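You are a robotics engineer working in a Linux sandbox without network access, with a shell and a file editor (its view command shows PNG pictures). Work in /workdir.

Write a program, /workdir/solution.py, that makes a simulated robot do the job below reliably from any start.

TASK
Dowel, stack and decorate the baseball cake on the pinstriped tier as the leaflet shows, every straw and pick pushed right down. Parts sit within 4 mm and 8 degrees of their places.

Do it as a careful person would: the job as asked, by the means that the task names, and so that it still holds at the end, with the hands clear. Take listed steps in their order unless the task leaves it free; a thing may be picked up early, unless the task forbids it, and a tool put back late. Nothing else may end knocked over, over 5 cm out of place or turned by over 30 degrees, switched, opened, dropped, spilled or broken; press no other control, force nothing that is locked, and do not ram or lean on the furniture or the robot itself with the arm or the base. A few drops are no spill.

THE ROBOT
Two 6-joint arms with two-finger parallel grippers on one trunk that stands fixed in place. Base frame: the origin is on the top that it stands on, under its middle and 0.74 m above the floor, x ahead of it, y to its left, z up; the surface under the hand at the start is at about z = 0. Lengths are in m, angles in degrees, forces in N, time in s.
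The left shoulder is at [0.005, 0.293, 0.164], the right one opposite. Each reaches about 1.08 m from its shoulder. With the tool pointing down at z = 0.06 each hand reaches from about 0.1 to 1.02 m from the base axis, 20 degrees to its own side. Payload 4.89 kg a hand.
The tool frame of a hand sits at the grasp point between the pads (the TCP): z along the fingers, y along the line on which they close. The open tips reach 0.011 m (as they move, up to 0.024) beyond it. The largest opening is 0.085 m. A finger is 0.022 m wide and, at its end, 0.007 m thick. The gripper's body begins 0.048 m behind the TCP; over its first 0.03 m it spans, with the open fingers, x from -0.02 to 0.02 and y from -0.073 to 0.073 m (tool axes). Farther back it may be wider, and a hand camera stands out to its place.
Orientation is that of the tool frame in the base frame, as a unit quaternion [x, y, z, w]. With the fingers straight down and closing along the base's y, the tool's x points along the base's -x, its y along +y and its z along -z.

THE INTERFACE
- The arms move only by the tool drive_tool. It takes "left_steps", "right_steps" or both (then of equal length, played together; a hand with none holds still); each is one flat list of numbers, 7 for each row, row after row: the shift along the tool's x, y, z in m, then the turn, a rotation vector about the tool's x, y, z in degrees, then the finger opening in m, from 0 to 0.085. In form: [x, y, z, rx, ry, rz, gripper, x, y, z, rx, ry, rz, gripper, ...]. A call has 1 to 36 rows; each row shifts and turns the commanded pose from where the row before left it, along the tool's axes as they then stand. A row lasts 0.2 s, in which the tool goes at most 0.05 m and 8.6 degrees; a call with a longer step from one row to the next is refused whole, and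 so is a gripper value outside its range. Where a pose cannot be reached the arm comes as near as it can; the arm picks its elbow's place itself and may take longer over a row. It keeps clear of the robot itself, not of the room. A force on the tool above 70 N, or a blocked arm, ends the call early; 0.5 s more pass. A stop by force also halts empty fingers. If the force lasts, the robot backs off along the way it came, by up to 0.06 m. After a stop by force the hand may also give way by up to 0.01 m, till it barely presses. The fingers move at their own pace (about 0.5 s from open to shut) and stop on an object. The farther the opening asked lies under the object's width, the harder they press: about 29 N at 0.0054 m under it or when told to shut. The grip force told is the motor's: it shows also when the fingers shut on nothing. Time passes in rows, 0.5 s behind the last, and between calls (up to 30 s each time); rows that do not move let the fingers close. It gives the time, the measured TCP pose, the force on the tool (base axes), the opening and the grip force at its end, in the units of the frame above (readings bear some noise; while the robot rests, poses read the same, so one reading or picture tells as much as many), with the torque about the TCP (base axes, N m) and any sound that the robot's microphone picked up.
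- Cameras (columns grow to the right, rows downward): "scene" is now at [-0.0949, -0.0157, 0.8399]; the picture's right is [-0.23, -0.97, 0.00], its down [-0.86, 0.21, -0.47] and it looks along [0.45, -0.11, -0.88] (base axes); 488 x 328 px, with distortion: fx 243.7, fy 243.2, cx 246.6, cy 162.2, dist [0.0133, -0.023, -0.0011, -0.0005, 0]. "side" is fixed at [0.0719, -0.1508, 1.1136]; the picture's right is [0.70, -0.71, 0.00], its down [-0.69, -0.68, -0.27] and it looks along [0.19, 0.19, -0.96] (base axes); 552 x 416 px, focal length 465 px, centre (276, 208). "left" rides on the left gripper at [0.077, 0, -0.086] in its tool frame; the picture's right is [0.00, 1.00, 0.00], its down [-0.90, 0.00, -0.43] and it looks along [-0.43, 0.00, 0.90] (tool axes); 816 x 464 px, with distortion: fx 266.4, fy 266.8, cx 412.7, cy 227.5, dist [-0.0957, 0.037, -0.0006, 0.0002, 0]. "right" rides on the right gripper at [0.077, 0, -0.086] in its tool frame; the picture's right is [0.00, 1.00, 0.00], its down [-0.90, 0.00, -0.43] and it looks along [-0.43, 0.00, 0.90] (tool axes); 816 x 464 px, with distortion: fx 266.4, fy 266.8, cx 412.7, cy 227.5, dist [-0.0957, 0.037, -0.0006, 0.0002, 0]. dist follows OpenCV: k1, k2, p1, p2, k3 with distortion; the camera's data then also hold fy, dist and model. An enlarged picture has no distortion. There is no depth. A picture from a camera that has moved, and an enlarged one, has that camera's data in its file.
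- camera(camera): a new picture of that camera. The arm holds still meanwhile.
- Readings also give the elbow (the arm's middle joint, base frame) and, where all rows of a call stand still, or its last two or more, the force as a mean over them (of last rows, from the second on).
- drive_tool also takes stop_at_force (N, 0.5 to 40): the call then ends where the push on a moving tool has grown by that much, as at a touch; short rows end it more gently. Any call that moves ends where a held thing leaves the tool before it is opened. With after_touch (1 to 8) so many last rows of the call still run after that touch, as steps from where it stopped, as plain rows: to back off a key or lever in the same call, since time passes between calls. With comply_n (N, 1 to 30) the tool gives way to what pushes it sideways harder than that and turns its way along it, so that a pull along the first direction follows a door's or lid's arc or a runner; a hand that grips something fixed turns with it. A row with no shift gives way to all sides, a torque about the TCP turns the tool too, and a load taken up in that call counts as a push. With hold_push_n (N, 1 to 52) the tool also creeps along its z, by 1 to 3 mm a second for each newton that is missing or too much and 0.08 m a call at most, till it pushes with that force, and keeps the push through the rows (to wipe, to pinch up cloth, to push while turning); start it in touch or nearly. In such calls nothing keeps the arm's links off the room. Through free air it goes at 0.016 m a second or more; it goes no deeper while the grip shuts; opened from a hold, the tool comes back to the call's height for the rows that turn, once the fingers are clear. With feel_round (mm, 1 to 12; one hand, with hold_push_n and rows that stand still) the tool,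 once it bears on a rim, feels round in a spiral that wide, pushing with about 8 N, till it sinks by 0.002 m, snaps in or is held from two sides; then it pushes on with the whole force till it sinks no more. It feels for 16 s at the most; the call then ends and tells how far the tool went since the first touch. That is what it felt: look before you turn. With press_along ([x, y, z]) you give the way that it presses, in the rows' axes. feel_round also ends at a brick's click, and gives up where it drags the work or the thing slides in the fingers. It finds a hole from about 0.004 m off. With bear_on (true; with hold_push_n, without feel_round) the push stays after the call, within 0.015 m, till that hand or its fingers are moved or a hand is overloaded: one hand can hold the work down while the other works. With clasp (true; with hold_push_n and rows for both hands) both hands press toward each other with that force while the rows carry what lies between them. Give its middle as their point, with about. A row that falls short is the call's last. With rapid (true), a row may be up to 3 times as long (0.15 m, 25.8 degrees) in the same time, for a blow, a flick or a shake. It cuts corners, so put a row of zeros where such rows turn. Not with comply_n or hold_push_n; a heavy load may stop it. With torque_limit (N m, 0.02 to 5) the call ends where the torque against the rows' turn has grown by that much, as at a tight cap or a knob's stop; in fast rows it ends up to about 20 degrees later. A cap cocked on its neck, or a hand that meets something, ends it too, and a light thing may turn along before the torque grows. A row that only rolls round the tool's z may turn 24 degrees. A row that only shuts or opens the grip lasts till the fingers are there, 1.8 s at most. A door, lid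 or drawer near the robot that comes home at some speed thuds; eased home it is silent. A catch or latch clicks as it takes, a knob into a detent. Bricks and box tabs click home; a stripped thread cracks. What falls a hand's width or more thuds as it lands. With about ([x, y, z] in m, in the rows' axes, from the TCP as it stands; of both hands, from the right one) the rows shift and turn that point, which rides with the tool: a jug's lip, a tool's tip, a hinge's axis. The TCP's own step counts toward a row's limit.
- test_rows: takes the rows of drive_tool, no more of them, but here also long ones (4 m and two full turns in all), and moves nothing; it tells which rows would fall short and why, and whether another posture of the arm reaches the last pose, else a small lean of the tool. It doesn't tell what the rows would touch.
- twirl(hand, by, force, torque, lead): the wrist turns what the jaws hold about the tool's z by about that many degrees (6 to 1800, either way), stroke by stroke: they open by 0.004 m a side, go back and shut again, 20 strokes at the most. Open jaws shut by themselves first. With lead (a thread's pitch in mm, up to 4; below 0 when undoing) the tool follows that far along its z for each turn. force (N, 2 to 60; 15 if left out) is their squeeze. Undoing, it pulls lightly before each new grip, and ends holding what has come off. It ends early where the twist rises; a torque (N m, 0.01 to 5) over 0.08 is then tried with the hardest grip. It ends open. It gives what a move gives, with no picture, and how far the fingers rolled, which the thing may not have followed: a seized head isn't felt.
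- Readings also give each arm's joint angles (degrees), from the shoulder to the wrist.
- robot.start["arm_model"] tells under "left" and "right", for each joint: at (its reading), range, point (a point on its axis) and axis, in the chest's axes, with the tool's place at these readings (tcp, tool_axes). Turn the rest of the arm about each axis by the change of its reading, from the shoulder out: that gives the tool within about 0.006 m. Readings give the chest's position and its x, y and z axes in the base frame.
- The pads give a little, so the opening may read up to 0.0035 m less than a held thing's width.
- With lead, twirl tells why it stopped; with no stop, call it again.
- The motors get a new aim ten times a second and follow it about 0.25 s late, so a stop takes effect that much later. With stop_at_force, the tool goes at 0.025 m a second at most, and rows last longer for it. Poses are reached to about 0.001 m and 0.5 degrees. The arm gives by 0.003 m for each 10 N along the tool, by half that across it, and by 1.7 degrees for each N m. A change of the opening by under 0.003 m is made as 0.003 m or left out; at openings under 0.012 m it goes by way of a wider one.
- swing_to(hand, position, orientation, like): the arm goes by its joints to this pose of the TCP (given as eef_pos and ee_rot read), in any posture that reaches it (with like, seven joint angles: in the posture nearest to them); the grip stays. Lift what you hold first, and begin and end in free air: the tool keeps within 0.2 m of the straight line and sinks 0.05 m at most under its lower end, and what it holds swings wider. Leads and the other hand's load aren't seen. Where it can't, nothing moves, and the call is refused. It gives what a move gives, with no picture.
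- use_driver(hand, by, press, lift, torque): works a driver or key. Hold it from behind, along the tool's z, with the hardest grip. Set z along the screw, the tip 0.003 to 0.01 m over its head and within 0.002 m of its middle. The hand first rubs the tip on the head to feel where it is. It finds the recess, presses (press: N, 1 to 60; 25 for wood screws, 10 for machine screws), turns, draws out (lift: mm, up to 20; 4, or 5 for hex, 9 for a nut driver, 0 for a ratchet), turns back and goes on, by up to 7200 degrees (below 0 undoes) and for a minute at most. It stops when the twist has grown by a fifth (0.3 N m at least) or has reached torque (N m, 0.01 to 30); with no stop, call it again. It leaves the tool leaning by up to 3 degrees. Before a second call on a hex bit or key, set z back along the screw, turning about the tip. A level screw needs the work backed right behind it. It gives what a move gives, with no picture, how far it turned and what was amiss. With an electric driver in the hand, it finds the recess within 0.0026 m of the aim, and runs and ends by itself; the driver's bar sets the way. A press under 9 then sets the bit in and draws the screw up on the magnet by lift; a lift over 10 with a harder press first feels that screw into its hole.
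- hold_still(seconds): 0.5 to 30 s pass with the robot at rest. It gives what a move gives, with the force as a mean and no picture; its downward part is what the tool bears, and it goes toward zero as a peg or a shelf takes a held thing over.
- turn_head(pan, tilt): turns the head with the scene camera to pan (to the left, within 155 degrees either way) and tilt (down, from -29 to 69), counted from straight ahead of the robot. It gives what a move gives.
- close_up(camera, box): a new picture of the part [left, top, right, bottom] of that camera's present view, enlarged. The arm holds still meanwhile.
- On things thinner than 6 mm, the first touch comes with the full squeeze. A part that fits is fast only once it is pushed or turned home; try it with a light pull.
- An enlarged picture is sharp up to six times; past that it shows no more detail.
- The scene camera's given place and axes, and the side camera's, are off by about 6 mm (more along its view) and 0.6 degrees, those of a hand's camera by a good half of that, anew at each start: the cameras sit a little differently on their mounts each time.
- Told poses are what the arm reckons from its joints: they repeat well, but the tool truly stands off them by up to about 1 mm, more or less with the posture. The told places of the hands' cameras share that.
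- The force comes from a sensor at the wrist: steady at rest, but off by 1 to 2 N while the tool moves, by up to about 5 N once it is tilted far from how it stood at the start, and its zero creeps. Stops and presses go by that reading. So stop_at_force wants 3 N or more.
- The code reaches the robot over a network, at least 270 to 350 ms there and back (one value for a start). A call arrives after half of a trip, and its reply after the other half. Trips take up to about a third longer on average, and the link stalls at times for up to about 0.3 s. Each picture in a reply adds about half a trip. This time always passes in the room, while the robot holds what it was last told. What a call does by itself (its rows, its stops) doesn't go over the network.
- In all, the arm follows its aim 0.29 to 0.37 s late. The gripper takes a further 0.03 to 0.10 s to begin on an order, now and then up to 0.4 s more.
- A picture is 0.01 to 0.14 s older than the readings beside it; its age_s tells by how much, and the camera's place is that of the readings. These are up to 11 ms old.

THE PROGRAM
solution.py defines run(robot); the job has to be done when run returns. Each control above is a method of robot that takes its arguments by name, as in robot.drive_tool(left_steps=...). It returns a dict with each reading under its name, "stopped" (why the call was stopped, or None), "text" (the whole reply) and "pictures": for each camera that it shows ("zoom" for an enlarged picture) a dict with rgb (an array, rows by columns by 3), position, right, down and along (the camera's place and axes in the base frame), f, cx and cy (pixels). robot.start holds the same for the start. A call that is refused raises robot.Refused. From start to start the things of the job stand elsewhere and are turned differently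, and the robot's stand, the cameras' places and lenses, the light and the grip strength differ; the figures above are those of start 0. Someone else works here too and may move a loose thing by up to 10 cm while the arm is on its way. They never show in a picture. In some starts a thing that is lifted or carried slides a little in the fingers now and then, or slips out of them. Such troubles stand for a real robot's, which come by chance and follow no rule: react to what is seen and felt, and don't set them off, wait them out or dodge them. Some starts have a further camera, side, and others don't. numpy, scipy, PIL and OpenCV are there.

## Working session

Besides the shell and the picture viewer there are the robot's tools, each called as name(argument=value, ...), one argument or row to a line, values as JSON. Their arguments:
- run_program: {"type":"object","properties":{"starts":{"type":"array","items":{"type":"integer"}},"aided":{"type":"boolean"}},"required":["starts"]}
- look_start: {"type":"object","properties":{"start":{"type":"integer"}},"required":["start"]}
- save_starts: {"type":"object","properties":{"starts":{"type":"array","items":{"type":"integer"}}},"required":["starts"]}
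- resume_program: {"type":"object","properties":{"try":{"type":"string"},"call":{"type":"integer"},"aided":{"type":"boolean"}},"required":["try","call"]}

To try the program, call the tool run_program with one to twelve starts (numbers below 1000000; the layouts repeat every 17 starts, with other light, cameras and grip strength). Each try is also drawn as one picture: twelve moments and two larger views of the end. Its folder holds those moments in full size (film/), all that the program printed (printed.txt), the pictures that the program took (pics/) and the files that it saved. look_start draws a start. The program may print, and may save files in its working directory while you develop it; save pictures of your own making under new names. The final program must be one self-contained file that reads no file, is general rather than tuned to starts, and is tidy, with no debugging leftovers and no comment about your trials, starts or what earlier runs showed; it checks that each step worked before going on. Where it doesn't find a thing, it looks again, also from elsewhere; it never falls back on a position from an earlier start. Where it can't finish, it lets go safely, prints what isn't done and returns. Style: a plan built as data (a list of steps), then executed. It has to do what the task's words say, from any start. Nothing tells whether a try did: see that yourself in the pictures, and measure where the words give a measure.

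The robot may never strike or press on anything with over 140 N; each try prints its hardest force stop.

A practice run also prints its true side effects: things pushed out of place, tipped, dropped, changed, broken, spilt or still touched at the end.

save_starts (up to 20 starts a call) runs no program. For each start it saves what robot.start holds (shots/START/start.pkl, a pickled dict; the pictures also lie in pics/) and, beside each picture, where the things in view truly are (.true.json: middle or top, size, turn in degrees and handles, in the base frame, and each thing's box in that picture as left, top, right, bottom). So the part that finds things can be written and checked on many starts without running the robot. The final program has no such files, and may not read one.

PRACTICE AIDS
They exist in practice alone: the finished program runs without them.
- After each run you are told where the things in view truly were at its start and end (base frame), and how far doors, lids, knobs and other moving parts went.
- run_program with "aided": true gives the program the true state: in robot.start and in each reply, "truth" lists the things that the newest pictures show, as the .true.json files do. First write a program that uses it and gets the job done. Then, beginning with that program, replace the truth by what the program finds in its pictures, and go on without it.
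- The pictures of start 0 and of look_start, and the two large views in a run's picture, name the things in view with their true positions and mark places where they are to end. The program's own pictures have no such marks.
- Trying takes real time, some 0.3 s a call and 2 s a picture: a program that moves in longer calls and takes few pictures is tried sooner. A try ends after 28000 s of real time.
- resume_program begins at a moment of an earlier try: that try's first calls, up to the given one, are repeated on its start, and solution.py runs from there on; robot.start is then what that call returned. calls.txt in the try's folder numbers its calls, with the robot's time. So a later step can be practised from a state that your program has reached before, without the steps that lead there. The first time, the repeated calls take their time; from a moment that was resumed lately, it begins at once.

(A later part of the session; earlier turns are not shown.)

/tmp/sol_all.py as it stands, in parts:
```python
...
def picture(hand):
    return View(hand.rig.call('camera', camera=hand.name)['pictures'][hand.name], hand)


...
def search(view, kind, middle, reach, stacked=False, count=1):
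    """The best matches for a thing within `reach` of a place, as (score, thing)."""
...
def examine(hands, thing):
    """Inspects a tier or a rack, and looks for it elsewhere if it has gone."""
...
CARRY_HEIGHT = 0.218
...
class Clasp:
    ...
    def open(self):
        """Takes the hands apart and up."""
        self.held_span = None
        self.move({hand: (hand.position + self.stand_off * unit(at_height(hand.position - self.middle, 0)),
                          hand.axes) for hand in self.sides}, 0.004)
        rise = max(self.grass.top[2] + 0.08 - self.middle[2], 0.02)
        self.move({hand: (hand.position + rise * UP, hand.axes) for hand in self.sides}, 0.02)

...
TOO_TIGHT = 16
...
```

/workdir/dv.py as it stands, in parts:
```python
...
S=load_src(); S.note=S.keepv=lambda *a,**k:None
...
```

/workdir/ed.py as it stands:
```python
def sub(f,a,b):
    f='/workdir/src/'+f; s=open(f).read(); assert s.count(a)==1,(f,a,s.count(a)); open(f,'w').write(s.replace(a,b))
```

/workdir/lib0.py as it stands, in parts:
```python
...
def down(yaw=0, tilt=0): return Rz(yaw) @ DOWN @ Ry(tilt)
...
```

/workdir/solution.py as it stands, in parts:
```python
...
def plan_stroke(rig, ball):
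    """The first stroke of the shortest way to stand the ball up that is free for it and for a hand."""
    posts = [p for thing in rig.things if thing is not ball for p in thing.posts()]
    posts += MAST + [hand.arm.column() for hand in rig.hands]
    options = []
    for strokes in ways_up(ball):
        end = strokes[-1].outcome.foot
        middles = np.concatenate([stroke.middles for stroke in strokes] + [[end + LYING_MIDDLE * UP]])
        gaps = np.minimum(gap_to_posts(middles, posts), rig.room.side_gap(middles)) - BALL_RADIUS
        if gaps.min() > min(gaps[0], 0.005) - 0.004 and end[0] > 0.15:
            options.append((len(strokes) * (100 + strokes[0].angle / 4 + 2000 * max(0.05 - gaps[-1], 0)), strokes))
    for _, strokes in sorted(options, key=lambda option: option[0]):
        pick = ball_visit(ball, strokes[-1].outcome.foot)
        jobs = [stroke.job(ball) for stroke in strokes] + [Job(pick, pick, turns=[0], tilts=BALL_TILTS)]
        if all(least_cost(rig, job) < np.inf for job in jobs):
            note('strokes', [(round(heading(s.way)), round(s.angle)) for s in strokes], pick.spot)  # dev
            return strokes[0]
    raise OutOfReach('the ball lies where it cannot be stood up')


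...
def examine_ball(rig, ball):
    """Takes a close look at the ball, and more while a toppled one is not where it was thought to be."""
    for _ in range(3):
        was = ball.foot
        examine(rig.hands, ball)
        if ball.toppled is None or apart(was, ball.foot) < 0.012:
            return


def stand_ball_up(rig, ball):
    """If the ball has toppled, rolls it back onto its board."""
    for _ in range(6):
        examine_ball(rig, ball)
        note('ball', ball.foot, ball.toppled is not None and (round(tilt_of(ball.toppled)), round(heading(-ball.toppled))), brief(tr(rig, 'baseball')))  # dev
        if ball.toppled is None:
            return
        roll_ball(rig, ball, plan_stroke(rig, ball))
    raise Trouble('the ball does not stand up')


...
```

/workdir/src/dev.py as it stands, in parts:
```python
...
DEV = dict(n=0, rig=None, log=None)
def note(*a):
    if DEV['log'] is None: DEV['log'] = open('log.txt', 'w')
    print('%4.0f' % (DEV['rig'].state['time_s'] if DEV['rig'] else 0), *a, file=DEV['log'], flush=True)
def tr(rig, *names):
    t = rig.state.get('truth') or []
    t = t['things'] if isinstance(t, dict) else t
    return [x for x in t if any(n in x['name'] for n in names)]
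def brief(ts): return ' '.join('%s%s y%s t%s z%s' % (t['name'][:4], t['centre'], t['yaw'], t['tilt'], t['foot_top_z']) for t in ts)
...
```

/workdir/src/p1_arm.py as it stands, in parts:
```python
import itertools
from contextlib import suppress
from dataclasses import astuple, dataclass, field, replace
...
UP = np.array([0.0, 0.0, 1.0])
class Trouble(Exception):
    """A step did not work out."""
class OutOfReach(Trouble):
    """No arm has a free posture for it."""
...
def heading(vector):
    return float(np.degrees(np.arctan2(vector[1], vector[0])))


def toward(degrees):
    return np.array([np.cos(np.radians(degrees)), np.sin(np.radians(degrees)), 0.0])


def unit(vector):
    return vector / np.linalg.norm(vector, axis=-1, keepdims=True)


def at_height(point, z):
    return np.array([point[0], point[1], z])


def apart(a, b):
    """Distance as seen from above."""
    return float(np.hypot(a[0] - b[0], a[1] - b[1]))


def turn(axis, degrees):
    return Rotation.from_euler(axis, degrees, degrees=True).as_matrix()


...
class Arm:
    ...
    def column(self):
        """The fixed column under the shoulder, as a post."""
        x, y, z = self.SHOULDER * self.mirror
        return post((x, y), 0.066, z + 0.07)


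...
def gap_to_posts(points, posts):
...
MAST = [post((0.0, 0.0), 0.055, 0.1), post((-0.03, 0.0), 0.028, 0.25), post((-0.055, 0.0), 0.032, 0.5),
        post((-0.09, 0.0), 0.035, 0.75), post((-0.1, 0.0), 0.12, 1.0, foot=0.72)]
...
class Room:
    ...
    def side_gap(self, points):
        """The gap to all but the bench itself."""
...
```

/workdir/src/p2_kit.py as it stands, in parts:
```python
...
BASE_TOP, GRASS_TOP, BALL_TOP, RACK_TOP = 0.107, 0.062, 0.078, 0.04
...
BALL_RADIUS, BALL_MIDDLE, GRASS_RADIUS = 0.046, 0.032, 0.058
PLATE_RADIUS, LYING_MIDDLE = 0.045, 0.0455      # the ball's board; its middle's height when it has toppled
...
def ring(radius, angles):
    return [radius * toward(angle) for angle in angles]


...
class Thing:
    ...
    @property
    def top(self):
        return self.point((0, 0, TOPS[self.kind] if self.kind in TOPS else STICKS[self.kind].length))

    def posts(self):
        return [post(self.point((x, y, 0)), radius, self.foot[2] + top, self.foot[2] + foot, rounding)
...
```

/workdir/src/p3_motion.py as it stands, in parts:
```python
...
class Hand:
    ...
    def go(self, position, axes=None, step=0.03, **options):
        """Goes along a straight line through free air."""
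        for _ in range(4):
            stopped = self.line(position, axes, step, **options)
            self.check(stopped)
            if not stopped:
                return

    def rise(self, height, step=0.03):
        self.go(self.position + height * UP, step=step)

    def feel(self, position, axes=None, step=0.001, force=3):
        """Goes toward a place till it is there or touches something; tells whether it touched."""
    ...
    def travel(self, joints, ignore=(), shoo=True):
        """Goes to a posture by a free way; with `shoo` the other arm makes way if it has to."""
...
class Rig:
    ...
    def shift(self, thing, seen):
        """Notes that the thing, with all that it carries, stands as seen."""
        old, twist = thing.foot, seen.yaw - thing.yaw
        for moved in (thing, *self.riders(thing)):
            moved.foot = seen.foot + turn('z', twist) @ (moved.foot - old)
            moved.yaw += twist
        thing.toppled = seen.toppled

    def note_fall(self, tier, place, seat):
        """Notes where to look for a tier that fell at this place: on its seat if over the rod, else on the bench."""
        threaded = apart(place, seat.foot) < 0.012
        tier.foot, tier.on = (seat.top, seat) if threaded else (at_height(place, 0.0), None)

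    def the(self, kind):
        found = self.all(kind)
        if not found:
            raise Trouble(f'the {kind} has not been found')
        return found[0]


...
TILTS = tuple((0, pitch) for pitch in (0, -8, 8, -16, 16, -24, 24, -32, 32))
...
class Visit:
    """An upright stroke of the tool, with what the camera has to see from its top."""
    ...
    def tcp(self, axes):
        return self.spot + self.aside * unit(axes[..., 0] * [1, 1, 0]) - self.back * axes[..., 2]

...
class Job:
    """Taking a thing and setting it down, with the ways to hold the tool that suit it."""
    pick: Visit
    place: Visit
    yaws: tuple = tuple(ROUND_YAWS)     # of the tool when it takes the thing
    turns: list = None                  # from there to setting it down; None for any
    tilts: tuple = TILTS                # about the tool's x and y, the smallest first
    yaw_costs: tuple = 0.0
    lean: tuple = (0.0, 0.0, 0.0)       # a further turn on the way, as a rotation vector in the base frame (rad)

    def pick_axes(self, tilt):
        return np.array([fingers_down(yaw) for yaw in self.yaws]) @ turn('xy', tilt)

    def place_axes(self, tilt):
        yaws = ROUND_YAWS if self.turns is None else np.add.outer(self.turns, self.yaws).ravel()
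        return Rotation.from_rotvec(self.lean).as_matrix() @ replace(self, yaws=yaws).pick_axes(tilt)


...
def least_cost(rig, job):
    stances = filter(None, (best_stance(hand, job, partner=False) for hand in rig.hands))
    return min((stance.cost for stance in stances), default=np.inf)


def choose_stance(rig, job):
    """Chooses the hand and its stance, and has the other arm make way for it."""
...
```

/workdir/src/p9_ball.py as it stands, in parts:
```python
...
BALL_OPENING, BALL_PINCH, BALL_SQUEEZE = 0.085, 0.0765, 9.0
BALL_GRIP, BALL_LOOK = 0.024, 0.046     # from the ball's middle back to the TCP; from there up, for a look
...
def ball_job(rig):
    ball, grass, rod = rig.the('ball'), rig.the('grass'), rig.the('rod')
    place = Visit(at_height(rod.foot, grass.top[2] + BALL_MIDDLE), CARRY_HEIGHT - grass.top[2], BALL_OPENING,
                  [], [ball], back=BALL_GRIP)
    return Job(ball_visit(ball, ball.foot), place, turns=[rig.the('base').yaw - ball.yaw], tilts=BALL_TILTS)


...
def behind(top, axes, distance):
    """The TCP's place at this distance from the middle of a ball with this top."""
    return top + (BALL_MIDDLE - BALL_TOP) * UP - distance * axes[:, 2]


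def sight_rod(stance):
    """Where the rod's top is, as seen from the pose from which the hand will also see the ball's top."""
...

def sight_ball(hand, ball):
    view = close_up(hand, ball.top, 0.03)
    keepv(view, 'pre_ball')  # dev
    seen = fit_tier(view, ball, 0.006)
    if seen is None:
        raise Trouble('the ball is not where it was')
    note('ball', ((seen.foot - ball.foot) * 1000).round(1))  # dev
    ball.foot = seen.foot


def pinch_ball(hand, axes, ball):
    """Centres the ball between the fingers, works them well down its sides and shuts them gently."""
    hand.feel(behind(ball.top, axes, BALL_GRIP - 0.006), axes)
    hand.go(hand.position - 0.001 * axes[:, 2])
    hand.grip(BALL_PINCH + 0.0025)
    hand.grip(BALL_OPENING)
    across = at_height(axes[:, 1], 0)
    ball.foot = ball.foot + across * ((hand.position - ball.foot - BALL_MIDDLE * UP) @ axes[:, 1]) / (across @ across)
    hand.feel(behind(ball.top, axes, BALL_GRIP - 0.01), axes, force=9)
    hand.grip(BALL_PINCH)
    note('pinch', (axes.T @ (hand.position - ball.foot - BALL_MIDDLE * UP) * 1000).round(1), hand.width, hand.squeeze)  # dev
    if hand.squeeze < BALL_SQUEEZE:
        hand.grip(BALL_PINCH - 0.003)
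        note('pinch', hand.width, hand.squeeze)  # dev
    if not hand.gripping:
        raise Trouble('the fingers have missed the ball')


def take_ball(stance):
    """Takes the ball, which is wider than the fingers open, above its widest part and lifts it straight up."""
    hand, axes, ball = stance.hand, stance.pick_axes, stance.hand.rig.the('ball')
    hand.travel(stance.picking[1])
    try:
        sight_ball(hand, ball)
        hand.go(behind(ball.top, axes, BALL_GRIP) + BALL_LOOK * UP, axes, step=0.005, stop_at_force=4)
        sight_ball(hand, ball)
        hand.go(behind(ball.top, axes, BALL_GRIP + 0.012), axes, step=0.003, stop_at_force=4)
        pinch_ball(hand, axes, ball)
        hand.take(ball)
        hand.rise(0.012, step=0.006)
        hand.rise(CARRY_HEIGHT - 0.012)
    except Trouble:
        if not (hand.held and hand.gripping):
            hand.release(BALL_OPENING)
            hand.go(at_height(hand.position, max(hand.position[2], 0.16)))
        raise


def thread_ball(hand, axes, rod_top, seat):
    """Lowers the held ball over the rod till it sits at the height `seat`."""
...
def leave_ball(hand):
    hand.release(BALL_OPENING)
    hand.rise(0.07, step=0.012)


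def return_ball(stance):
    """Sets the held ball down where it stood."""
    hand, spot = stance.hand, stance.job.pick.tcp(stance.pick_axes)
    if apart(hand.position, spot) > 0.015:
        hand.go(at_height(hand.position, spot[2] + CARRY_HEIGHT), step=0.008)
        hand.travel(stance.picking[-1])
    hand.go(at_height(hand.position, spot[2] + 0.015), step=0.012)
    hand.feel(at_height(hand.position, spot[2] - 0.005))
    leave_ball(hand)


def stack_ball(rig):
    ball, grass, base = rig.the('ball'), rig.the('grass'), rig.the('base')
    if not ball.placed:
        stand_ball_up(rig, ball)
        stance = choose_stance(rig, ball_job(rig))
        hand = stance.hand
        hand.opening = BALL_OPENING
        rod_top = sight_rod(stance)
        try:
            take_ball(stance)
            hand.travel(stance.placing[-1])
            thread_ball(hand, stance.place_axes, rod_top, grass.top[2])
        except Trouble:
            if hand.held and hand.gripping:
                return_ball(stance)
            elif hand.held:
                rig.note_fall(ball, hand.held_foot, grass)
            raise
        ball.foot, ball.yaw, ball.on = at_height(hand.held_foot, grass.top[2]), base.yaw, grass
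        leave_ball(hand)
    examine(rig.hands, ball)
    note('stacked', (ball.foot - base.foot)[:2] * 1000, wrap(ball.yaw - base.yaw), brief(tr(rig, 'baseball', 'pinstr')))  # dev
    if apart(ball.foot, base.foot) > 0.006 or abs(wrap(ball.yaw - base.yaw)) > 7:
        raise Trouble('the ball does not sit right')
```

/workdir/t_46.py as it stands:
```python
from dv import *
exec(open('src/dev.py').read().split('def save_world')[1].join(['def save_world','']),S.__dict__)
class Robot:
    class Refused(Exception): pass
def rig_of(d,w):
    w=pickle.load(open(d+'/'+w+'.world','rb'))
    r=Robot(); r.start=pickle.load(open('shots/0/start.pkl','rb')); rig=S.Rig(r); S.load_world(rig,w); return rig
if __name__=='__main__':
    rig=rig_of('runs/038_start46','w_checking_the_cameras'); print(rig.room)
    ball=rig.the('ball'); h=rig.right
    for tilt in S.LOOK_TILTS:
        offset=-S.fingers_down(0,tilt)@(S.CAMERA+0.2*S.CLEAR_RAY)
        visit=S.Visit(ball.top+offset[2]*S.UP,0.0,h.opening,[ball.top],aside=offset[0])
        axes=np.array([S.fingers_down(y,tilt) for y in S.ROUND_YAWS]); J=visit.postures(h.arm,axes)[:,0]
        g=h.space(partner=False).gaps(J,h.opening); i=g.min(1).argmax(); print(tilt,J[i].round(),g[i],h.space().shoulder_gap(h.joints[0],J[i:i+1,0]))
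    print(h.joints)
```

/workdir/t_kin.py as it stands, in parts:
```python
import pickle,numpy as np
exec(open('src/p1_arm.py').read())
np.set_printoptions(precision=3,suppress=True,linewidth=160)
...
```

```bash
cd /workdir; cp src/p9a_roll.py /workdir/p9a_old.py; cat > src/p9a_roll.py <<'EOF'


# ---------------------------------------------------------------- standing a fallen ball up

ROLL_OPENING, ROLL_HEIGHT, ROLL_RISE = 0.03, 0.06, 0.09
# Tilts of the ball: it lies on its side up to here; its board's rim nears the bench; it rights itself.
ON_ITS_SIDE, ON_ITS_RIM, RIGHTING = 120, 95, 30


def tilt_of(ball):
    return np.degrees(np.arccos(ball.toppled[2]))


def free_around(rig, ball, feet):
    """How far from these places the nearest other thing stands, at the height of a lying ball's middle."""
    posts = [p for thing in rig.things if thing is not ball for p in thing.posts()]
    posts += MAST + [hand.arm.column() for hand in rig.hands]
    middles = np.array(feet) + LYING_MIDDLE * UP
    return np.minimum(gap_to_posts(middles, posts), rig.room.side_gap(middles))


def rolled(ball, way):
    """The toppled ball as it lies after rolling this way till its board's rim nears the bench."""
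    ahead, high = -ball.toppled @ way, -ball.toppled[2]
    goal = np.arccos(min(-np.cos(np.radians(ON_ITS_RIM)) / np.hypot(ahead, high), 1))
    angle = max(goal - np.arctan2(ahead, high), 0)
    return replace(ball, foot=ball.foot + angle * BALL_RADIUS * way,
                   toppled=Rotation.from_rotvec(angle * np.cross(UP, way)).apply(ball.toppled))


def rolling_job(ball, end):
    """The half open fingers stand behind the ball and push it."""
    way = unit(end.foot - ball.foot)
    start, stop = (Visit(at_height(foot - lag * way, ROLL_HEIGHT), ROLL_RISE, ROLL_OPENING, [], [ball])
                   for foot, lag in ((ball.foot, 0.073), (end.foot, 0.053)))
    return Job(start, stop, heading(way) + np.array([0, 180, 15, 195, -15, 165]), [0], TILTS[:5],
               np.array([0, 0, 1, 1, 1, 1]))


def turning_jobs(ball, lying, spot, swing):
    """The tool leans away from the board to take the lying ball, and the other way to set it down."""
    pick, place = (Visit(foot + LYING_MIDDLE * UP, ROLL_RISE, BALL_OPENING, [], [ball], back=BALL_GRIP)
                   for foot in (lying.foot, spot))
    askew = np.array([0, 10, -10, 20, -20])
    return [Job(pick, place, heading(-side * lying.toppled) + askew, None,
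                [(0, side * lean) for lean in (24, 32, 16, 8)], abs(askew) / 10, -side * swing) for side in (1, -1)]


def can_be_taken(rig, ball, lying):
    return tilt_of(lying) < ON_ITS_SIDE and any(least_cost(rig, job) < TOO_TIGHT
                                                for job in turning_jobs(ball, lying, lying.foot, 0))


def roll_ball(rig, ball):
    """Rolls the ball onto its side, by the shortest free way to where a hand can take it."""
    def roll_cost(end):
        gaps = free_around(rig, ball, np.linspace(ball.foot, end.foot, 10)) - BALL_RADIUS
        free = gaps.min() > min(gaps[0], 0.012) - 0.003 and end.foot[0] > 0.15
        return apart(end.foot, ball.foot) + 2 * max(0.05 - gaps[-1], 0) if free else np.inf

    ends = [rolled(ball, way) for way in ring(1.0, heading(-ball.toppled) + np.arange(0, 360, 15))]
    ends = sorted((end for end in ends if apart(end.foot, ball.foot) > 0.015 and roll_cost(end) < 1), key=roll_cost)
    end = next((end for end in ends if least_cost(rig, rolling_job(ball, end)) < TOO_TIGHT
                and can_be_taken(rig, ball, end)), None)
    if end is None:
        raise OutOfReach('the ball lies where it cannot be stood up')
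    note('roll', end.foot, round(heading(end.foot - ball.foot)), round(apart(end.foot, ball.foot), 3))  # dev
    stance = choose_stance(rig, rolling_job(ball, end))
    hand, axes, start, stop = stance.hand, stance.pick_axes, stance.job.pick.spot, stance.job.place.spot
    hand.opening = ROLL_OPENING
    hand.travel(stance.picking[-1])
    try:
        hand.go(start, axes, step=0.006, stop_at_force=4)
        hand.feel(stop, axes, step=0.003, force=6)
        note('rolled', hand.position - stop, hand.force)  # dev
        DEV.get('watch') and picture(hand)  # dev
        rig.shift(ball, end)
        hand.go(hand.position + 0.015 * unit(start - stop), step=0.003)
    finally:
        hand.go(at_height(hand.position, ROLL_HEIGHT + ROLL_RISE))


def turn_ball_over(rig, ball):
    """Lifts the ball off its side and sets it down on the open bench so far upright that it rights itself."""
    spots = [np.array([x, y, 0]) for x in np.arange(0.25, 0.71, 0.04) for y in np.arange(-0.8, 0.3, 0.04)]
    merits = [(min(gap, 0.13) - 0.15 * apart(spot, ball.foot), spot)
              for spot, gap in zip(spots, free_around(rig, ball, spots)) if gap > 0.08]
    jobs = (min(turning_jobs(ball, ball, spot, tilt_of(ball) - RIGHTING), key=lambda job: least_cost(rig, job))
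            for _, spot in sorted(merits, key=lambda pair: -pair[0])[:40])
    job = next((job for job in jobs if least_cost(rig, job) < TOO_TIGHT), None)
    if job is None:
        raise OutOfReach('there is no room to stand the ball up')
    stance = choose_stance(rig, job)
    hand, axes = stance.hand, stance.place_axes
    note('turn', job.place.spot, job.swing, stance.pick_axes[:, 2], axes[:, 2])  # dev
    hand.opening = BALL_OPENING
    with minding_ball(stance):
        take_ball(stance)
        DEV.get('watch') and picture(hand) and note('  lifted', hand.squeeze, brief(tr(rig, 'baseball')))  # dev
        hand.travel(stance.placing[-1])
        DEV.get('watch') and picture(hand) and note('  swung', hand.squeeze, brief(tr(rig, 'baseball')))  # dev
        set_ball_down(hand, job.place.tcp(axes)[2])
    ball.foot, ball.toppled = at_height(job.place.spot - 0.022 * unit(at_height(axes[:, 2], 0)), 0), None


def examine_ball(rig, ball):
    """Takes a close look at the ball, and more while a toppled one is not where it was thought to be."""
    for _ in range(3):
        was = ball.foot
        examine(rig.hands, ball)
        if ball.toppled is None or apart(was, ball.foot) < 0.012:
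            return


def stand_ball_up(rig, ball):
    """If the ball has toppled, gets it back onto its board."""
    for _ in range(6):
        examine_ball(rig, ball)
        note('ball', ball.foot, ball.toppled is not None and (round(tilt_of(ball)), round(heading(-ball.toppled))), brief(tr(rig, 'baseball')))  # dev
        if ball.toppled is None:
            return
        (turn_ball_over if can_be_taken(rig, ball, ball) else roll_ball)(rig, ball)
    raise Trouble('the ball does not stand up')
EOF
python3 - <<'EOF'
from ed import sub
sub('p1_arm.py','from contextlib import suppress','from contextlib import contextmanager, suppress')
sub('p2_kit.py','''    def top(self):
''','''    def top(self):
        if self.toppled is not None:
            return self.foot + (LYING_MIDDLE + BALL_RADIUS) * UP
''')
sub('p3_motion.py','''    lean: tuple = (0.0, 0.0, 0.0)       # a further turn on the way, as a rotation vector in the base frame (rad)
''','''    swing: float = 0.0                  # a further tilt about the tool's y on the way
''')
sub('p3_motion.py','''Rotation.from_rotvec(self.lean).as_matrix() @ replace(self, yaws=yaws).pick_axes(tilt)''','''replace(self, yaws=yaws).pick_axes(tilt) @ turn('y', self.swing)''')
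sub('p9_ball.py','''    return top + (BALL_MIDDLE - BALL_TOP) * UP - distance * axes[:, 2]''','''    return top - BALL_RADIUS * UP - distance * axes[:, 2]''')
sub('p9_ball.py','''def sight_ball(hand, ball):
''','''def sight_ball(hand, ball):
    if ball.toppled is not None:
        return
''')
sub('p9_ball.py','''((hand.position - ball.foot - BALL_MIDDLE * UP) @ axes[:, 1])''','''((hand.position - behind(ball.top, axes, 0)) @ axes[:, 1])''')
sub('p9_ball.py','''(hand.position - ball.foot - BALL_MIDDLE * UP) * 1000).round(1), hand.width, hand.squeeze)  # dev''','''(hand.position - behind(ball.top, axes, 0)) * 1000).round(1), hand.width, hand.squeeze)  # dev
    DEV.get('watch') and picture(hand) and note('  pinched', brief(tr(hand.rig, 'baseball')))  # dev''')
sub('p9_ball.py','''hand.rise(CARRY_HEIGHT - 0.012)''','''hand.rise(stance.job.pick.rise - 0.012)''')
s=open('src/p9_ball.py').read()
a=s.index('def return_ball'); b=s.index("    examine(rig.hands, ball)\n    note('stacked'")
s=s[:a]+'''def set_ball_down(hand, level):
    """Lowers the held ball onto the bench, which it meets when the TCP is at about this height."""
    hand.go(at_height(hand.position, level + 0.015), step=0.012)
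    hand.feel(at_height(hand.position, level - 0.008))
    leave_ball(hand)


@contextmanager
def minding_ball(stance):
    """After a trouble, sets the ball down where it was taken, or notes where it fell."""
    hand, rig, spot = stance.hand, stance.hand.rig, stance.job.pick.tcp(stance.pick_axes)
    try:
        try:
            yield
        except Trouble:
            if hand.held and hand.gripping:
                if apart(hand.position, spot) > 0.015:
                    hand.go(at_height(hand.position, spot[2] + stance.job.pick.rise), step=0.008)
                    hand.travel(stance.picking[-1])
                set_ball_down(hand, spot[2])
            raise
    except Trouble:
        if hand.held and not hand.gripping:
            rig.note_fall(hand.held, hand.held_foot, rig.the('grass'))
        raise


def stack_ball(rig):
    ball, grass, base = rig.the('ball'), rig.the('grass'), rig.the('base')
    if not ball.placed:
        stand_ball_up(rig, ball)
        stance = choose_stance(rig, ball_job(rig))
        hand = stance.hand
        hand.opening = BALL_OPENING
        rod_top = sight_rod(stance)
        with minding_ball(stance):
            take_ball(stance)
            hand.travel(stance.placing[-1])
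            thread_ball(hand, stance.place_axes, rod_top, grass.top[2])
        ball.foot, ball.yaw, ball.on = at_height(hand.held_foot, grass.top[2]), base.yaw, grass
        leave_ball(hand)
'''+s[b:]
open('src/p9_ball.py','w').write(s)
EOF
grep -n "CARRY_HEIGHT *=\|CARRY_HEIGHT,.*=" src/*.py; grep -n "\.lean\b" src/*.py; cat dv.py
cat > t_roll.py <<'EOF'
from t_46 import *
import time
S.note=lambda *a: print('    ',*a)
class Stop(Exception): pass
def cs(rig,job):
    print('       cost %.1f'%S.least_cost(rig,job), job.place.spot, job.swing); raise Stop
S.choose_stance=cs
CASES=(('053_start58',(0.431,-0.683),140),('057_start81',(0.396,-0.17),155),('057_start65',(0.659,-0.585),167),('053_start67',(0.616,-0.124),143),('053_start58',(0.55,-0.52),140))
for d,pos,tilt0 in CASES:
  print(d,pos)
  for tilt in (tilt0,106):
   for hd in (0,120,240):
    rig=rig_of('runs/'+d,'w_short_straw_3'); b=rig.the('ball'); b.foot=np.array([*pos,0]); b.toppled=-np.sin(np.radians(tilt))*S.toward(hd)+np.cos(np.radians(tilt))*S.UP
    t0=time.time(); print('  ',tilt,hd,end='')
    try: (S.turn_ball_over if S.can_be_taken(rig,b,b) else S.roll_ball)(rig,b)
    except Stop: pass
    except S.Trouble as t: print('    ',t)
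    if time.time()-t0>2: print(' %.1fs'%(time.time()-t0))
EOF
./mk.sh; python3 t_roll.py
```

```text
src/p8_grass.py:6:CARRY_HEIGHT = 0.218
src/p9_ball.py:11:    return Visit(foot + BALL_MIDDLE * UP, CARRY_HEIGHT, BALL_OPENING, [foot + BALL_TOP * UP], [ball], back=BALL_GRIP)
src/p5_find.py:435:    stick = replace(stick, foot=stick.point((STICKS[stick.kind].lean, 0, 0)))
src/p7_sticks.py:170:    for _ in range(12 if STICKS[hand.held.kind].lean else 0):
src/p8_grass.py:31:        sine, cosine = np.sin(np.radians(abs(self.lean))), np.cos(np.radians(self.lean))
src/p8_grass.py:36:                fingers_down(azimuth + 180 * (self.lean > 0), self.lean))
src/p8_grass.py:69:        options.append([(c + 3 * (sides[i].lean < 0) + abs(abs(sides[i].lean) - 36) / 20, sides[i], joints[i])
src/p8_grass.py:73:             and max(a[1].lean, b[1].lean) > 10]
src/p8_grass.py:107:        self.eye = min(rig.hands, key=lambda hand: abs(self.sides[hand].lean - 28))
import os,pickle,cv2,numpy as np,glob
G={}
def load_src():
    src=''.join(open(f).read() for f in sorted(glob.glob('/workdir/src/p[0-9]*.py')))
    import types,sys
    m=types.ModuleType('sol'); sys.modules['sol']=m; open('/tmp/sol_all.py','w').write(src); exec(compile(src,'/tmp/sol_all.py','exec'),m.__dict__); return m
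S=load_src(); S.note=S.keepv=lambda *a,**k:None
np.set_printoptions(precision=4,suppress=True,linewidth=170)
def lv(path):
    d=pickle.load(open(path,'rb')); v=S.View.__new__(S.View); v.__dict__.update(d['view']); v.rgb=np.ascontiguousarray(cv2.imdecode(v.rgb,1)[:,:,::-1]); v.extra={k:x for k,x in d.items() if k!='view'}
    if getattr(v,'grey',None) is None:
        v.grey=v.measure_grey()
        if 'first_' not in path and 'glance' not in path:
            h='left' if 'left.pkl' in path else 'right' if 'right.pkl' in path else None
            h=h or ('left' if 'straw' in path or 'rod' in path else 'right')
            f=lv(os.path.dirname(path)+'/first_%s.pkl'%h); v.grey=f.grey
    return v
def bgr(v): return np.ascontiguousarray(v.rgb[:,:,::-1])
from tile import tile
import sim,os
def tw(s):
    w=sim.world(s%17,S.__dict__); return w
def of(w,k): return [t for t in w if t.kind==k]
FIRST=[d for d in sorted(glob.glob('runs/018_start*')+glob.glob('runs/020_start*'))]
D20=sorted(glob.glob('runs/020_start*'))
def sn(d): return int(d.split('start')[-1])
def mount_of(d):
    f=d+'/mount.pkl'
    if not os.path.exists(f):
        fs=sorted(glob.glob(d+'/cal*.pkl')); h=fs[0].split('_')[-1][:-4]
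        pickle.dump((h,S.fit_mount([lv(x) for x in fs+[d+'/first_%s.pkl'%h]],of(tw(sn(d)),'base')[0])),open(f,'wb'))
    return pickle.load(open(f,'rb'))
053_start58 (0.431, -0.683)
   140 0     the ball lies where it cannot be stood up
   140 120     the ball lies where it cannot be stood up
   140 240     the ball lies where it cannot be stood up
   106 0     the ball lies where it cannot be stood up
   106 120     the ball lies where it cannot be stood up
   106 240     the ball lies where it cannot be stood up
057_start81 (0.396, -0.17)
   155 0     roll [ 0.425 -0.12   0.   ] 60 0.057
       cost 8.1 [ 0.398 -0.166  0.06 ] 0.0
   155 120     roll [ 0.425 -0.12   0.   ] 60 0.057
       cost 8.1 [ 0.398 -0.166  0.06 ] 0.0
   155 240     roll [ 0.372 -0.212  0.   ] -120 0.048
       cost 7.6 [ 0.398 -0.166  0.06 ] 0.0
   106 0       cost 8.0 [ 0.49  -0.36   0.045] 76.0
   106 120       cost 2.4 [ 0.49  -0.32   0.045] -76.0
   106 240       cost 10.4 [ 0.49  -0.32   0.045] -76.0
057_start65 (0.659, -0.585)
   167 0     the ball lies where it cannot be stood up
   167 120     the ball lies where it cannot be stood up
   167 240     the ball lies where it cannot be stood up
   106 0     the ball lies where it cannot be stood up
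   106 120     the ball lies where it cannot be stood up
   106 240     the ball lies where it cannot be stood up
053_start67 (0.616, -0.124)
   143 0     the ball lies where it cannot be stood up
   143 120     the ball lies where it cannot be stood up
   143 240     the ball lies where it cannot be stood up
   106 0     the ball lies where it cannot be stood up
   106 120       cost 7.2 [ 0.57  -0.24   0.045] 76.0
   106 240     the ball lies where it cannot be stood up
053_start58 (0.55, -0.52)
   140 0     roll [ 0.586 -0.52   0.   ] 0 0.036
       cost 0.1 [ 0.533 -0.52   0.06 ] 0.0
   140 120     roll [ 0.532 -0.489  0.   ] 120 0.036
       cost 0.8 [ 0.558 -0.535  0.06 ] 0.0
   140 240     roll [ 0.532 -0.551  0.   ] -120 0.036
       cost 0.2 [ 0.558 -0.505  0.06 ] 0.0
   106 0       cost 2.5 [ 0.57  -0.52   0.045] 76.0
   106 120       cost 11.2 [ 0.57  -0.56   0.045] -76.0
   106 240       cost 2.3 [ 0.57  -0.52   0.045] 76.0
```

```bash
cd /workdir; cat > t_sit.py <<'EOF'
from t_46 import *
for d,pos in (('053_start58',(0.431,-0.683)),('057_start81',(0.396,-0.17)),('057_start65',(0.659,-0.585)),('053_start67',(0.616,-0.124))):
    rig=rig_of('runs/'+d,'w_short_straw_3'); b=rig.the('ball')
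    print(d,pos,rig.room,S.free_around(rig,b,[(*pos,0)]), [(t.kind,t.foot[:2].round(3).tolist(),round(t.yaw)) for t in rig.things if t.kind in S.TOPS and t.on is None])
EOF
python3 t_sit.py; ls runs/057_start65 runs/053_start67 | grep -v pkl | head -40; ls runs | tail -30
```

```text
053_start58 (0.431, -0.683) Room(right_wall=np.float64(-0.716615466883765), leaflet_foot=np.float64(0.5337333333333334), leaflet_end=np.float64(-0.2947010874635517), neighbour=np.float64(0.14114185522932626)) [0.034] [('base', [0.353, -0.224], 180), ('rack', [0.362, -0.554], 95), ('rack', [0.266, 0.014], 86), ('ball', [0.518, -0.556], 126)]
057_start81 (0.396, -0.17) Room(right_wall=np.float64(-0.5771198049229472), leaflet_foot=np.float64(0.4705), leaflet_end=np.float64(-0.1862632952839562), neighbour=np.float64(0.30970951226784893)) [0.052] [('base', [0.265, -0.077], -176), ('rack', [0.281, -0.354], 104), ('rack', [0.18, 0.18], 69), ('ball', [0.574, -0.309], -30)]
057_start65 (0.659, -0.585) Room(right_wall=np.float64(-0.6264467996827434), leaflet_foot=np.float64(0.5253333333333333), leaflet_end=np.float64(-0.21137964213175772), neighbour=np.float64(0.2615367899953005)) [0.041] [('base', [0.365, -0.13], -178), ('rack', [0.232, -0.433], 80), ('rack', [0.247, 0.134], 84), ('ball', [0.535, -0.432], 260)]
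053_start67 (0.616, -0.124) Room(right_wall=np.float64(-0.5280212298513414), leaflet_foot=np.float64(0.5236), leaflet_end=np.float64(-0.10894632620992681), neighbour=np.float64(0.34158631836404274)) [0.015] [('base', [0.34, -0.034], -180), ('rack', [0.264, -0.33], 116), ('rack', [0.211, 0.214], 86), ('ball', [0.587, -0.235], 207)]
runs/053_start67:
calls.txt
film
film.png
log.txt
pics
printed.txt
solution.py
w_checking_the_cameras.world
w_finding_the_parts.world
w_grass_tier.world
w_long_straw_1.world
w_long_straw_2.world
w_long_straw_3.world
w_long_straw_4.world
w_measuring_the_parts.world
w_rod.world
w_short_straw_1.world
w_short_straw_2.world
w_short_straw_3.world

runs/057_start65:
calls.txt
film
film.png
log.txt
pics
printed.txt
solution.py
w_checking_the_cameras.world
w_finding_the_parts.world
w_grass_tier.world
w_long_straw_1.world
w_long_straw_2.world
w_long_straw_3.world
w_long_straw_4.world
w_measuring_the_parts.world
w_rod.world
w_short_straw_1.world
w_short_straw_2.world
053_start62
053_start63
053_start65
053_start67
054_start58
055_start58
056_start58
057_start57
057_start58
057_start63
057_start65
057_start67
057_start68
057_start71
057_start72
057_start73
057_start77
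057_start81
057_start83
058_start58
059_start58
060_start58
061_start58
062_start58
063_start58
064_start58
065_start58
066_start58
067_start58
068_start58
```

View /workdir/runs/057_start65/film.png

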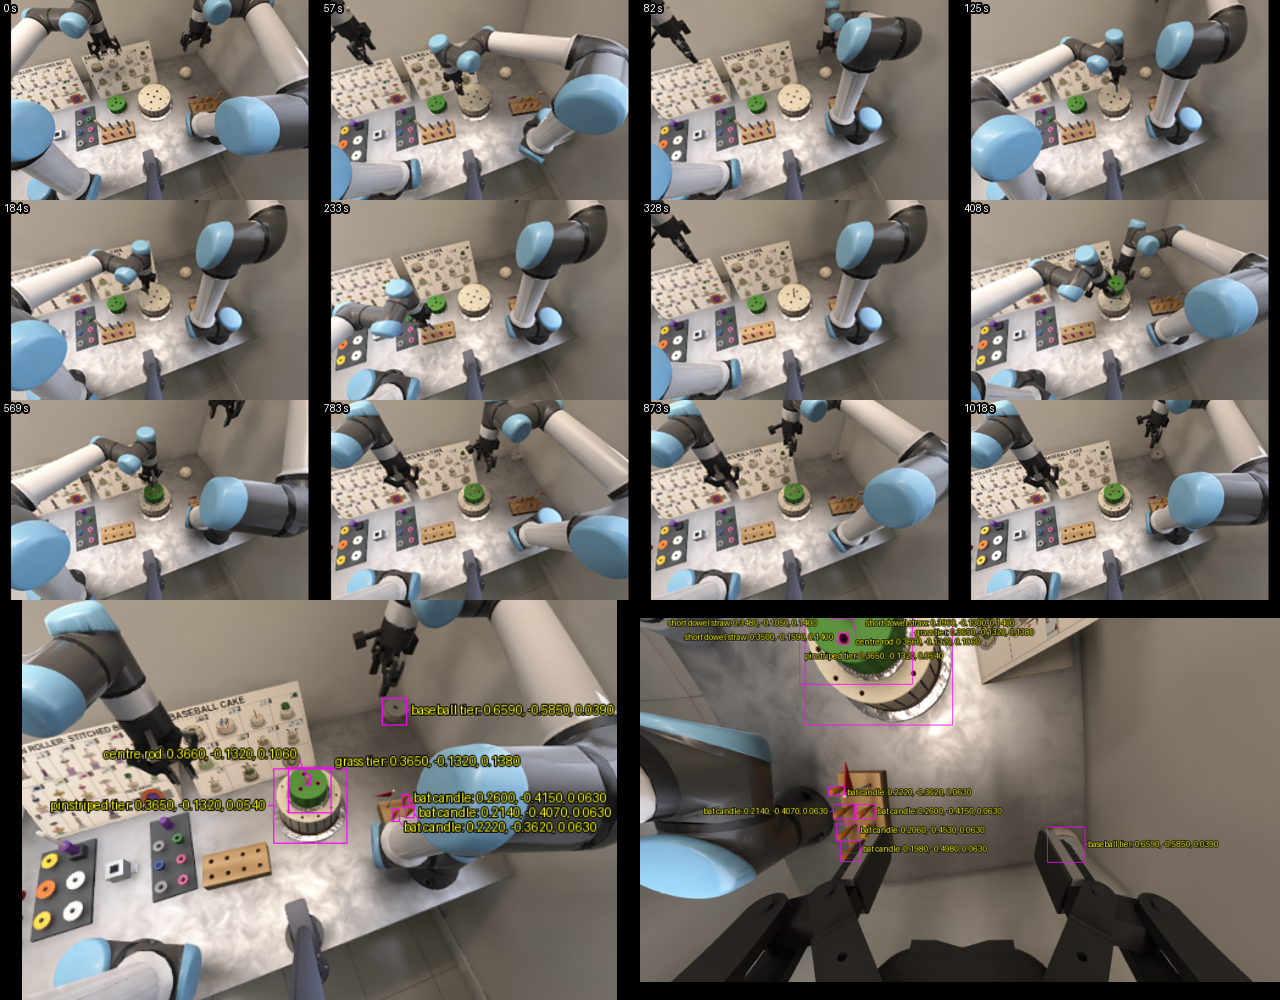

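```bash
cd /workdir; grep -n "TROUBLE\|== ball\|pinch\|thread\|seat" runs/057_start65/log.txt runs/057_start81/log.txt runs/053_start67/log.txt runs/053_start58/log.txt | cut -c1-170 | grep -v "seat.*straw" | head -70
```

```text
runs/057_start65/log.txt:143: 576 == ball
runs/057_start65/log.txt:149: 626 pinch [ -0.7   0.1 -25.8] 0.0815 12.8
runs/057_start65/log.txt:150: 643 TROUBLE the ball has slipped out
runs/057_start65/log.txt:151: 643 == ball
runs/057_start65/log.txt:155: 698 TROUBLE the ball cannot be found again
runs/057_start65/log.txt:156: 698 == ball
runs/057_start65/log.txt:160: 751 TROUBLE the ball cannot be found again
runs/057_start65/log.txt:161: 751 == ball
runs/057_start65/log.txt:165: 804 TROUBLE the ball cannot be found again
runs/057_start65/log.txt:166: 804 == ball
runs/057_start65/log.txt:170: 857 TROUBLE the ball cannot be found again
runs/057_start65/log.txt:171: 857 == ball
runs/057_start65/log.txt:175: 910 TROUBLE the ball cannot be found again
runs/057_start65/log.txt:176: 910 == ball
runs/057_start65/log.txt:180: 963 TROUBLE the ball cannot be found again
runs/057_start65/log.txt:181: 963 == ball
runs/057_start65/log.txt:185:1017 TROUBLE the ball cannot be found again
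runs/057_start81/log.txt:143: 551 == ball
runs/057_start81/log.txt:149: 608 pinch [  0.3  -0.2 -26.1] 0.0803 14.1
runs/057_start81/log.txt:150: 626 TROUBLE the ball has slipped out
runs/057_start81/log.txt:151: 626 == ball
runs/057_start81/log.txt:155: 685 TROUBLE the ball cannot be found again
runs/057_start81/log.txt:156: 685 == ball
runs/057_start81/log.txt:160: 742 TROUBLE the ball cannot be found again
runs/057_start81/log.txt:161: 742 == ball
runs/057_start81/log.txt:165: 799 TROUBLE the ball cannot be found again
runs/057_start81/log.txt:166: 799 == ball
runs/057_start81/log.txt:170: 856 TROUBLE the ball cannot be found again
runs/057_start81/log.txt:171: 856 == ball
runs/057_start81/log.txt:175: 914 TROUBLE the ball cannot be found again
runs/057_start81/log.txt:176: 914 == ball
runs/057_start81/log.txt:180: 972 TROUBLE the ball cannot be found again
runs/057_start81/log.txt:181: 972 == ball
runs/057_start81/log.txt:185:1030 TROUBLE the ball cannot be found again
runs/053_start67/log.txt:145: 513 == ball
runs/053_start67/log.txt:151: 562 pinch [ -0.7  -0.3 -27. ] 0.08 15.6
runs/053_start67/log.txt:152: 572 TROUBLE the ball has slipped out
runs/053_start67/log.txt:153: 572 == ball
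runs/053_start67/log.txt:157: 635 TROUBLE the ball cannot be found again
runs/053_start67/log.txt:158: 635 == ball
runs/053_start67/log.txt:162: 701 TROUBLE the ball cannot be found again
runs/053_start67/log.txt:163: 701 == ball
runs/053_start67/log.txt:167: 767 TROUBLE the ball cannot be found again
runs/053_start67/log.txt:168: 767 == ball
runs/053_start67/log.txt:172: 834 TROUBLE the ball cannot be found again
runs/053_start67/log.txt:173: 834 == ball
runs/053_start67/log.txt:177: 900 TROUBLE the ball cannot be found again
runs/053_start67/log.txt:178: 900 == ball
runs/053_start67/log.txt:182: 965 TROUBLE the ball cannot be found again
runs/053_start67/log.txt:183: 965 == ball
runs/053_start67/log.txt:187:1030 TROUBLE the ball cannot be found again
runs/053_start58/log.txt:144: 543 == ball
runs/053_start58/log.txt:150: 593 pinch [ -0.2   0.6 -26.6] 0.0804 16.7
runs/053_start58/log.txt:151: 604 TROUBLE the ball has slipped out
runs/053_start58/log.txt:152: 604 == ball
runs/053_start58/log.txt:156: 665 TROUBLE the ball cannot be found again
runs/053_start58/log.txt:157: 665 == ball
runs/053_start58/log.txt:161: 721 TROUBLE the ball cannot be found again
runs/053_start58/log.txt:162: 721 == ball
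runs/053_start58/log.txt:166: 775 TROUBLE the ball cannot be found again
runs/053_start58/log.txt:167: 775 == ball
runs/053_start58/log.txt:171: 830 TROUBLE the ball cannot be found again
runs/053_start58/log.txt:172: 830 == ball
runs/053_start58/log.txt:176: 886 TROUBLE the ball cannot be found again
runs/053_start58/log.txt:177: 886 == ball
runs/053_start58/log.txt:181: 941 TROUBLE the ball cannot be found again
runs/053_start58/log.txt:182: 941 == ball
runs/053_start58/log.txt:186: 994 TROUBLE the ball cannot be found again
```

```bash
cd /workdir; for x in "057_start65 626 644" "057_start81 608 627" "053_start67 562 573" "053_start58 593 605"; do set -- $x; echo $1; python3 - <<EOF
import re
for l in open('runs/$1/calls.txt'):
    m=re.search(r'(\d+\.\d+) ?s',l)
    if m and $2-1<=float(m.group(1))<=$3+1: print('  ',l.strip()[:230])
EOF
done; for d in runs/053_* runs/057_*; do echo $d $(grep -c "left the tool" $d/calls.txt) $(grep -c "slipped" $d/log.txt) $(grep -h "slipped" $d/log.txt | sed 's/.*TROUBLE the//; s/has slipped out//' | tr '\n' ','); done
```

```text
057_start65
   233 626.4 s drive_tool
   234 629.8 s drive_tool
   235 634.8 s drive_tool
   236 642.8 s drive_tool
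   237 644.4 s drive_tool
057_start81
   231 608.1 s drive_tool
   232 611.5 s drive_tool
   233 616.5 s drive_tool
   234 624.8 s drive_tool
   235 626.2 s drive_tool
   236 627.8 s drive_tool
053_start67
   230 562.2 s drive_tool
   231 565.5 s drive_tool
   232 570.5 s drive_tool
   233 572.1 s drive_tool
   234 573.6 s drive_tool
053_start58
   233 592.9 s drive_tool
   234 596.4 s drive_tool
   235 601.4 s drive_tool
   236 604.2 s drive_tool
   237 605.9 s drive_tool
runs/053_start44 0 0
runs/053_start50 0 0
runs/053_start52 0 0
runs/053_start53 0 0
runs/053_start55 0 0
runs/053_start57 0 0
runs/053_start58 0 1 ball ,
runs/053_start59 0 0
runs/053_start62 0 0
runs/053_start63 0 0
runs/053_start65 0 0
runs/053_start67 0 1 ball ,
runs/057_start57 0 2 grass tier , candle ,
runs/057_start58 0 0
runs/057_start63 0 0
runs/057_start65 0 1 ball ,
runs/057_start67 0 0
runs/057_start68 0 0
runs/057_start71 0 0
runs/057_start72 0 0
runs/057_start73 0 0
runs/057_start77 0 0
runs/057_start81 0 1 ball ,
runs/057_start83 0 1 grass tier ,
```

```bash
cd /workdir; for d in runs/053_* runs/057_* runs/05[012]_*; do echo "$d: $(awk '/== ball/{f=1} /== candle/{f=0} f' $d/log.txt | grep -h "stance\|pinch\|thread\|seat\|slipped" | head -6 | sed 's/  */ /g' | cut -c1-70 | tr '\n' '|')"; done | cut -c1-330
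```

```text
runs/053_start44:  543 stance right 0.2 0| 583 pinch [ -0.8 -0.5 -26.6] 0.0803 16.1| 611 thread False [-0.1 0.1 -8.2] 14.5| 617 seat [ 0.3304 -0.1182 0.1692] 14.8 [-0.6 0.6 -1.1]|
runs/053_start50:  595 stance right 0.2 0| 634 pinch [ 0.6 -0.1 -23.8] 0.0796 16.7| 656 thread False [-0.1 -0.6 -8.9] 15.7| 662 seat [ 0.3404 -0.0328 0.1691] 15.1 [-0.1 -0.1 -2. ]|
runs/053_start52:  531 stance right 0.1 0| 570 pinch [ -0.6 0.5 -25.8] 0.0796 14.8| 593 thread False [-0.8 -0. -9. ] 13.5| 599 seat [ 0.3296 -0.0126 0.1692] 14.1 [ 0.9 -0.1 -2.1]|
runs/053_start53:  528 stance right 0.4 0| 573 pinch [ -0.3 -0.1 -25.4] 0.0812 15.5| 606 thread False [-0.5 0.5 -8.4] 14.6| 612 seat [ 0.3512 -0.1211 0.1691] 14.4 [ 0.5 0.1 -1.2]|
runs/053_start55:  651 stance right 0.2 0| 690 pinch [ -0.9 -0.3 -25.4] 0.0815 12.9| 715 thread False [ 0.3 -0.2 -7.8] 12.9| 721 seat [ 0.3915 -0.4733 0.1695] 12.1 [-3.1 -2.6 -1.1]|
runs/053_start57:  519 stance right 0.3 0| 557 pinch [ 0. -0.1 -25.3] 0.0805 16.6| 581 thread False [ 0.1 0.2 -7.9] 16.1| 587 seat [ 0.3541 -0.0237 0.1688] 15.3 [-0.6 -0.3 1.1]|
runs/053_start58:  554 stance right 0.0 0| 593 pinch [ -0.2 0.6 -26.6] 0.0804 16.7| 604 TROUBLE the ball has slipped out|
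runs/053_start59:  541 stance right 0.5 0| 583 pinch [ -0.5 0.3 -26.7] 0.0808 16.0| 611 thread False [-0.3 -0.4 -8.4] 16.0| 617 seat [ 0.3684 -0.425 0.1684] 16.4 [ 0.5 -0.6 0.5]|
runs/053_start62:  548 stance right 0.5 0| 594 pinch [ -0.3 0.1 -16.7] 0.0802 16.8| 629 thread False [ 0.2 0.2 -8.1] 16.0| 635 seat [ 0.3055 -0.081 0.1693] 15.2 [ 0.4 0.5 -2.2]|
runs/053_start63: 
runs/053_start65: 
runs/053_start67:  525 stance right 0.2 0| 562 pinch [ -0.7 -0.3 -27. ] 0.08 15.6| 572 TROUBLE the ball has slipped out|
runs/057_start57:  529 stance right 0.3 0| 567 pinch [ -0.4 -0.3 -26. ] 0.0801 18.2| 591 thread False [ 0.4 -0.4 -8.8] 14.4| 598 seat [ 0.3519 -0.0244 0.1687] 14.7 [ 0. -0.3 -2.4]|
runs/057_start58:  578 stance right 0.0 0| 616 pinch [ -0.7 0.1 -28.8] 0.08 14.9| 639 thread False [-0.2 -0.2 -9.2] 14.6| 645 seat [ 0.3537 -0.2239 0.1689] 14.4 [ 0.1 0.2 -1.4]|
runs/057_start63:  656 stance right 0.5 0| 701 pinch [ -0.5 0. -26.5] 0.0795 14.9| 732 thread False [ 0.5 -0.4 -8.1] 13.0| 738 seat [ 0.3241 -0.4755 0.1683] 12.9 [ 0.1 -0.6 -2.3]|
runs/057_start65:  586 stance right 0.3 0| 626 pinch [ -0.7 0.1 -25.8] 0.0815 12.8| 643 TROUBLE the ball has slipped out|
runs/057_start67:  539 stance right 0.2 0| 577 pinch [ 0.4 0.1 -25.7] 0.08 15.5| 599 thread False [ 0.3 0.4 -8.4] 14.4| 605 seat [ 0.3404 -0.0337 0.1692] 13.6 [-0.5 1.1 -1.7]|
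runs/057_start68:  548 stance right 1.1 11|
runs/057_start71:  569 stance right 0.4 0| 613 pinch [ -1.2 -0.1 -25.7] 0.0796 14.7| 644 thread False [-0.1 -0.3 -8.7] 12.7| 650 seat [ 0.362 -0.0364 0.1691] 12.3 [ 0.1 -0.7 -1.2]|
runs/057_start72:  689 stance right 0.2 0| 726 pinch [ -0.2 -0.2 -27.7] 0.0803 14.2| 749 thread False [ 0.5 0.3 -7.9] 13.3| 755 seat [ 0.3704 -0.4768 0.1688] 13.3 [ 0.3 0.1 -2.4]|
runs/057_start73:  553 stance right 0.1 0| 592 stance right 0.1 0| 631 pinch [ 0.4 0.2 -25.4] 0.0804 11.9| 656 thread False [ 0.3 -0.4 -8.5] 11.1| 662 seat [ 0.297 -0.0669 0.1691] 11.7 [-0.4 -0.2 -2.6]|
runs/057_start77:  548 stance right 0.3 0| 586 pinch [ -0.9 -0.1 -24.2] 0.0815 13.3| 610 thread False [ 0.3 -0.3 -8.5] 13.0| 616 seat [ 0.389 -0.1249 0.1693] 12.9 [ 0.8 -0.1 -1.8]|
runs/057_start81:  561 stance right 0.4 0| 608 pinch [ 0.3 -0.2 -26.1] 0.0803 14.1| 626 TROUBLE the ball has slipped out|
runs/057_start83:  620 stance right 0.4 0| 663 pinch [ -0.4 0.1 -25.9] 0.0803 17.1| 693 thread False [-0.1 0.2 -8.8] 16.4| 699 seat [ 0.3825 -0.1275 0.1694] 16.5 [ 0. -0.3 -2.6]|
runs/050_start36: 
runs/050_start43: 
runs/050_start44: 
runs/050_start47: 
runs/050_start49: 
runs/050_start50: 
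runs/050_start51: 
runs/050_start52: 
runs/051_start42: 
runs/052_start42: 
```

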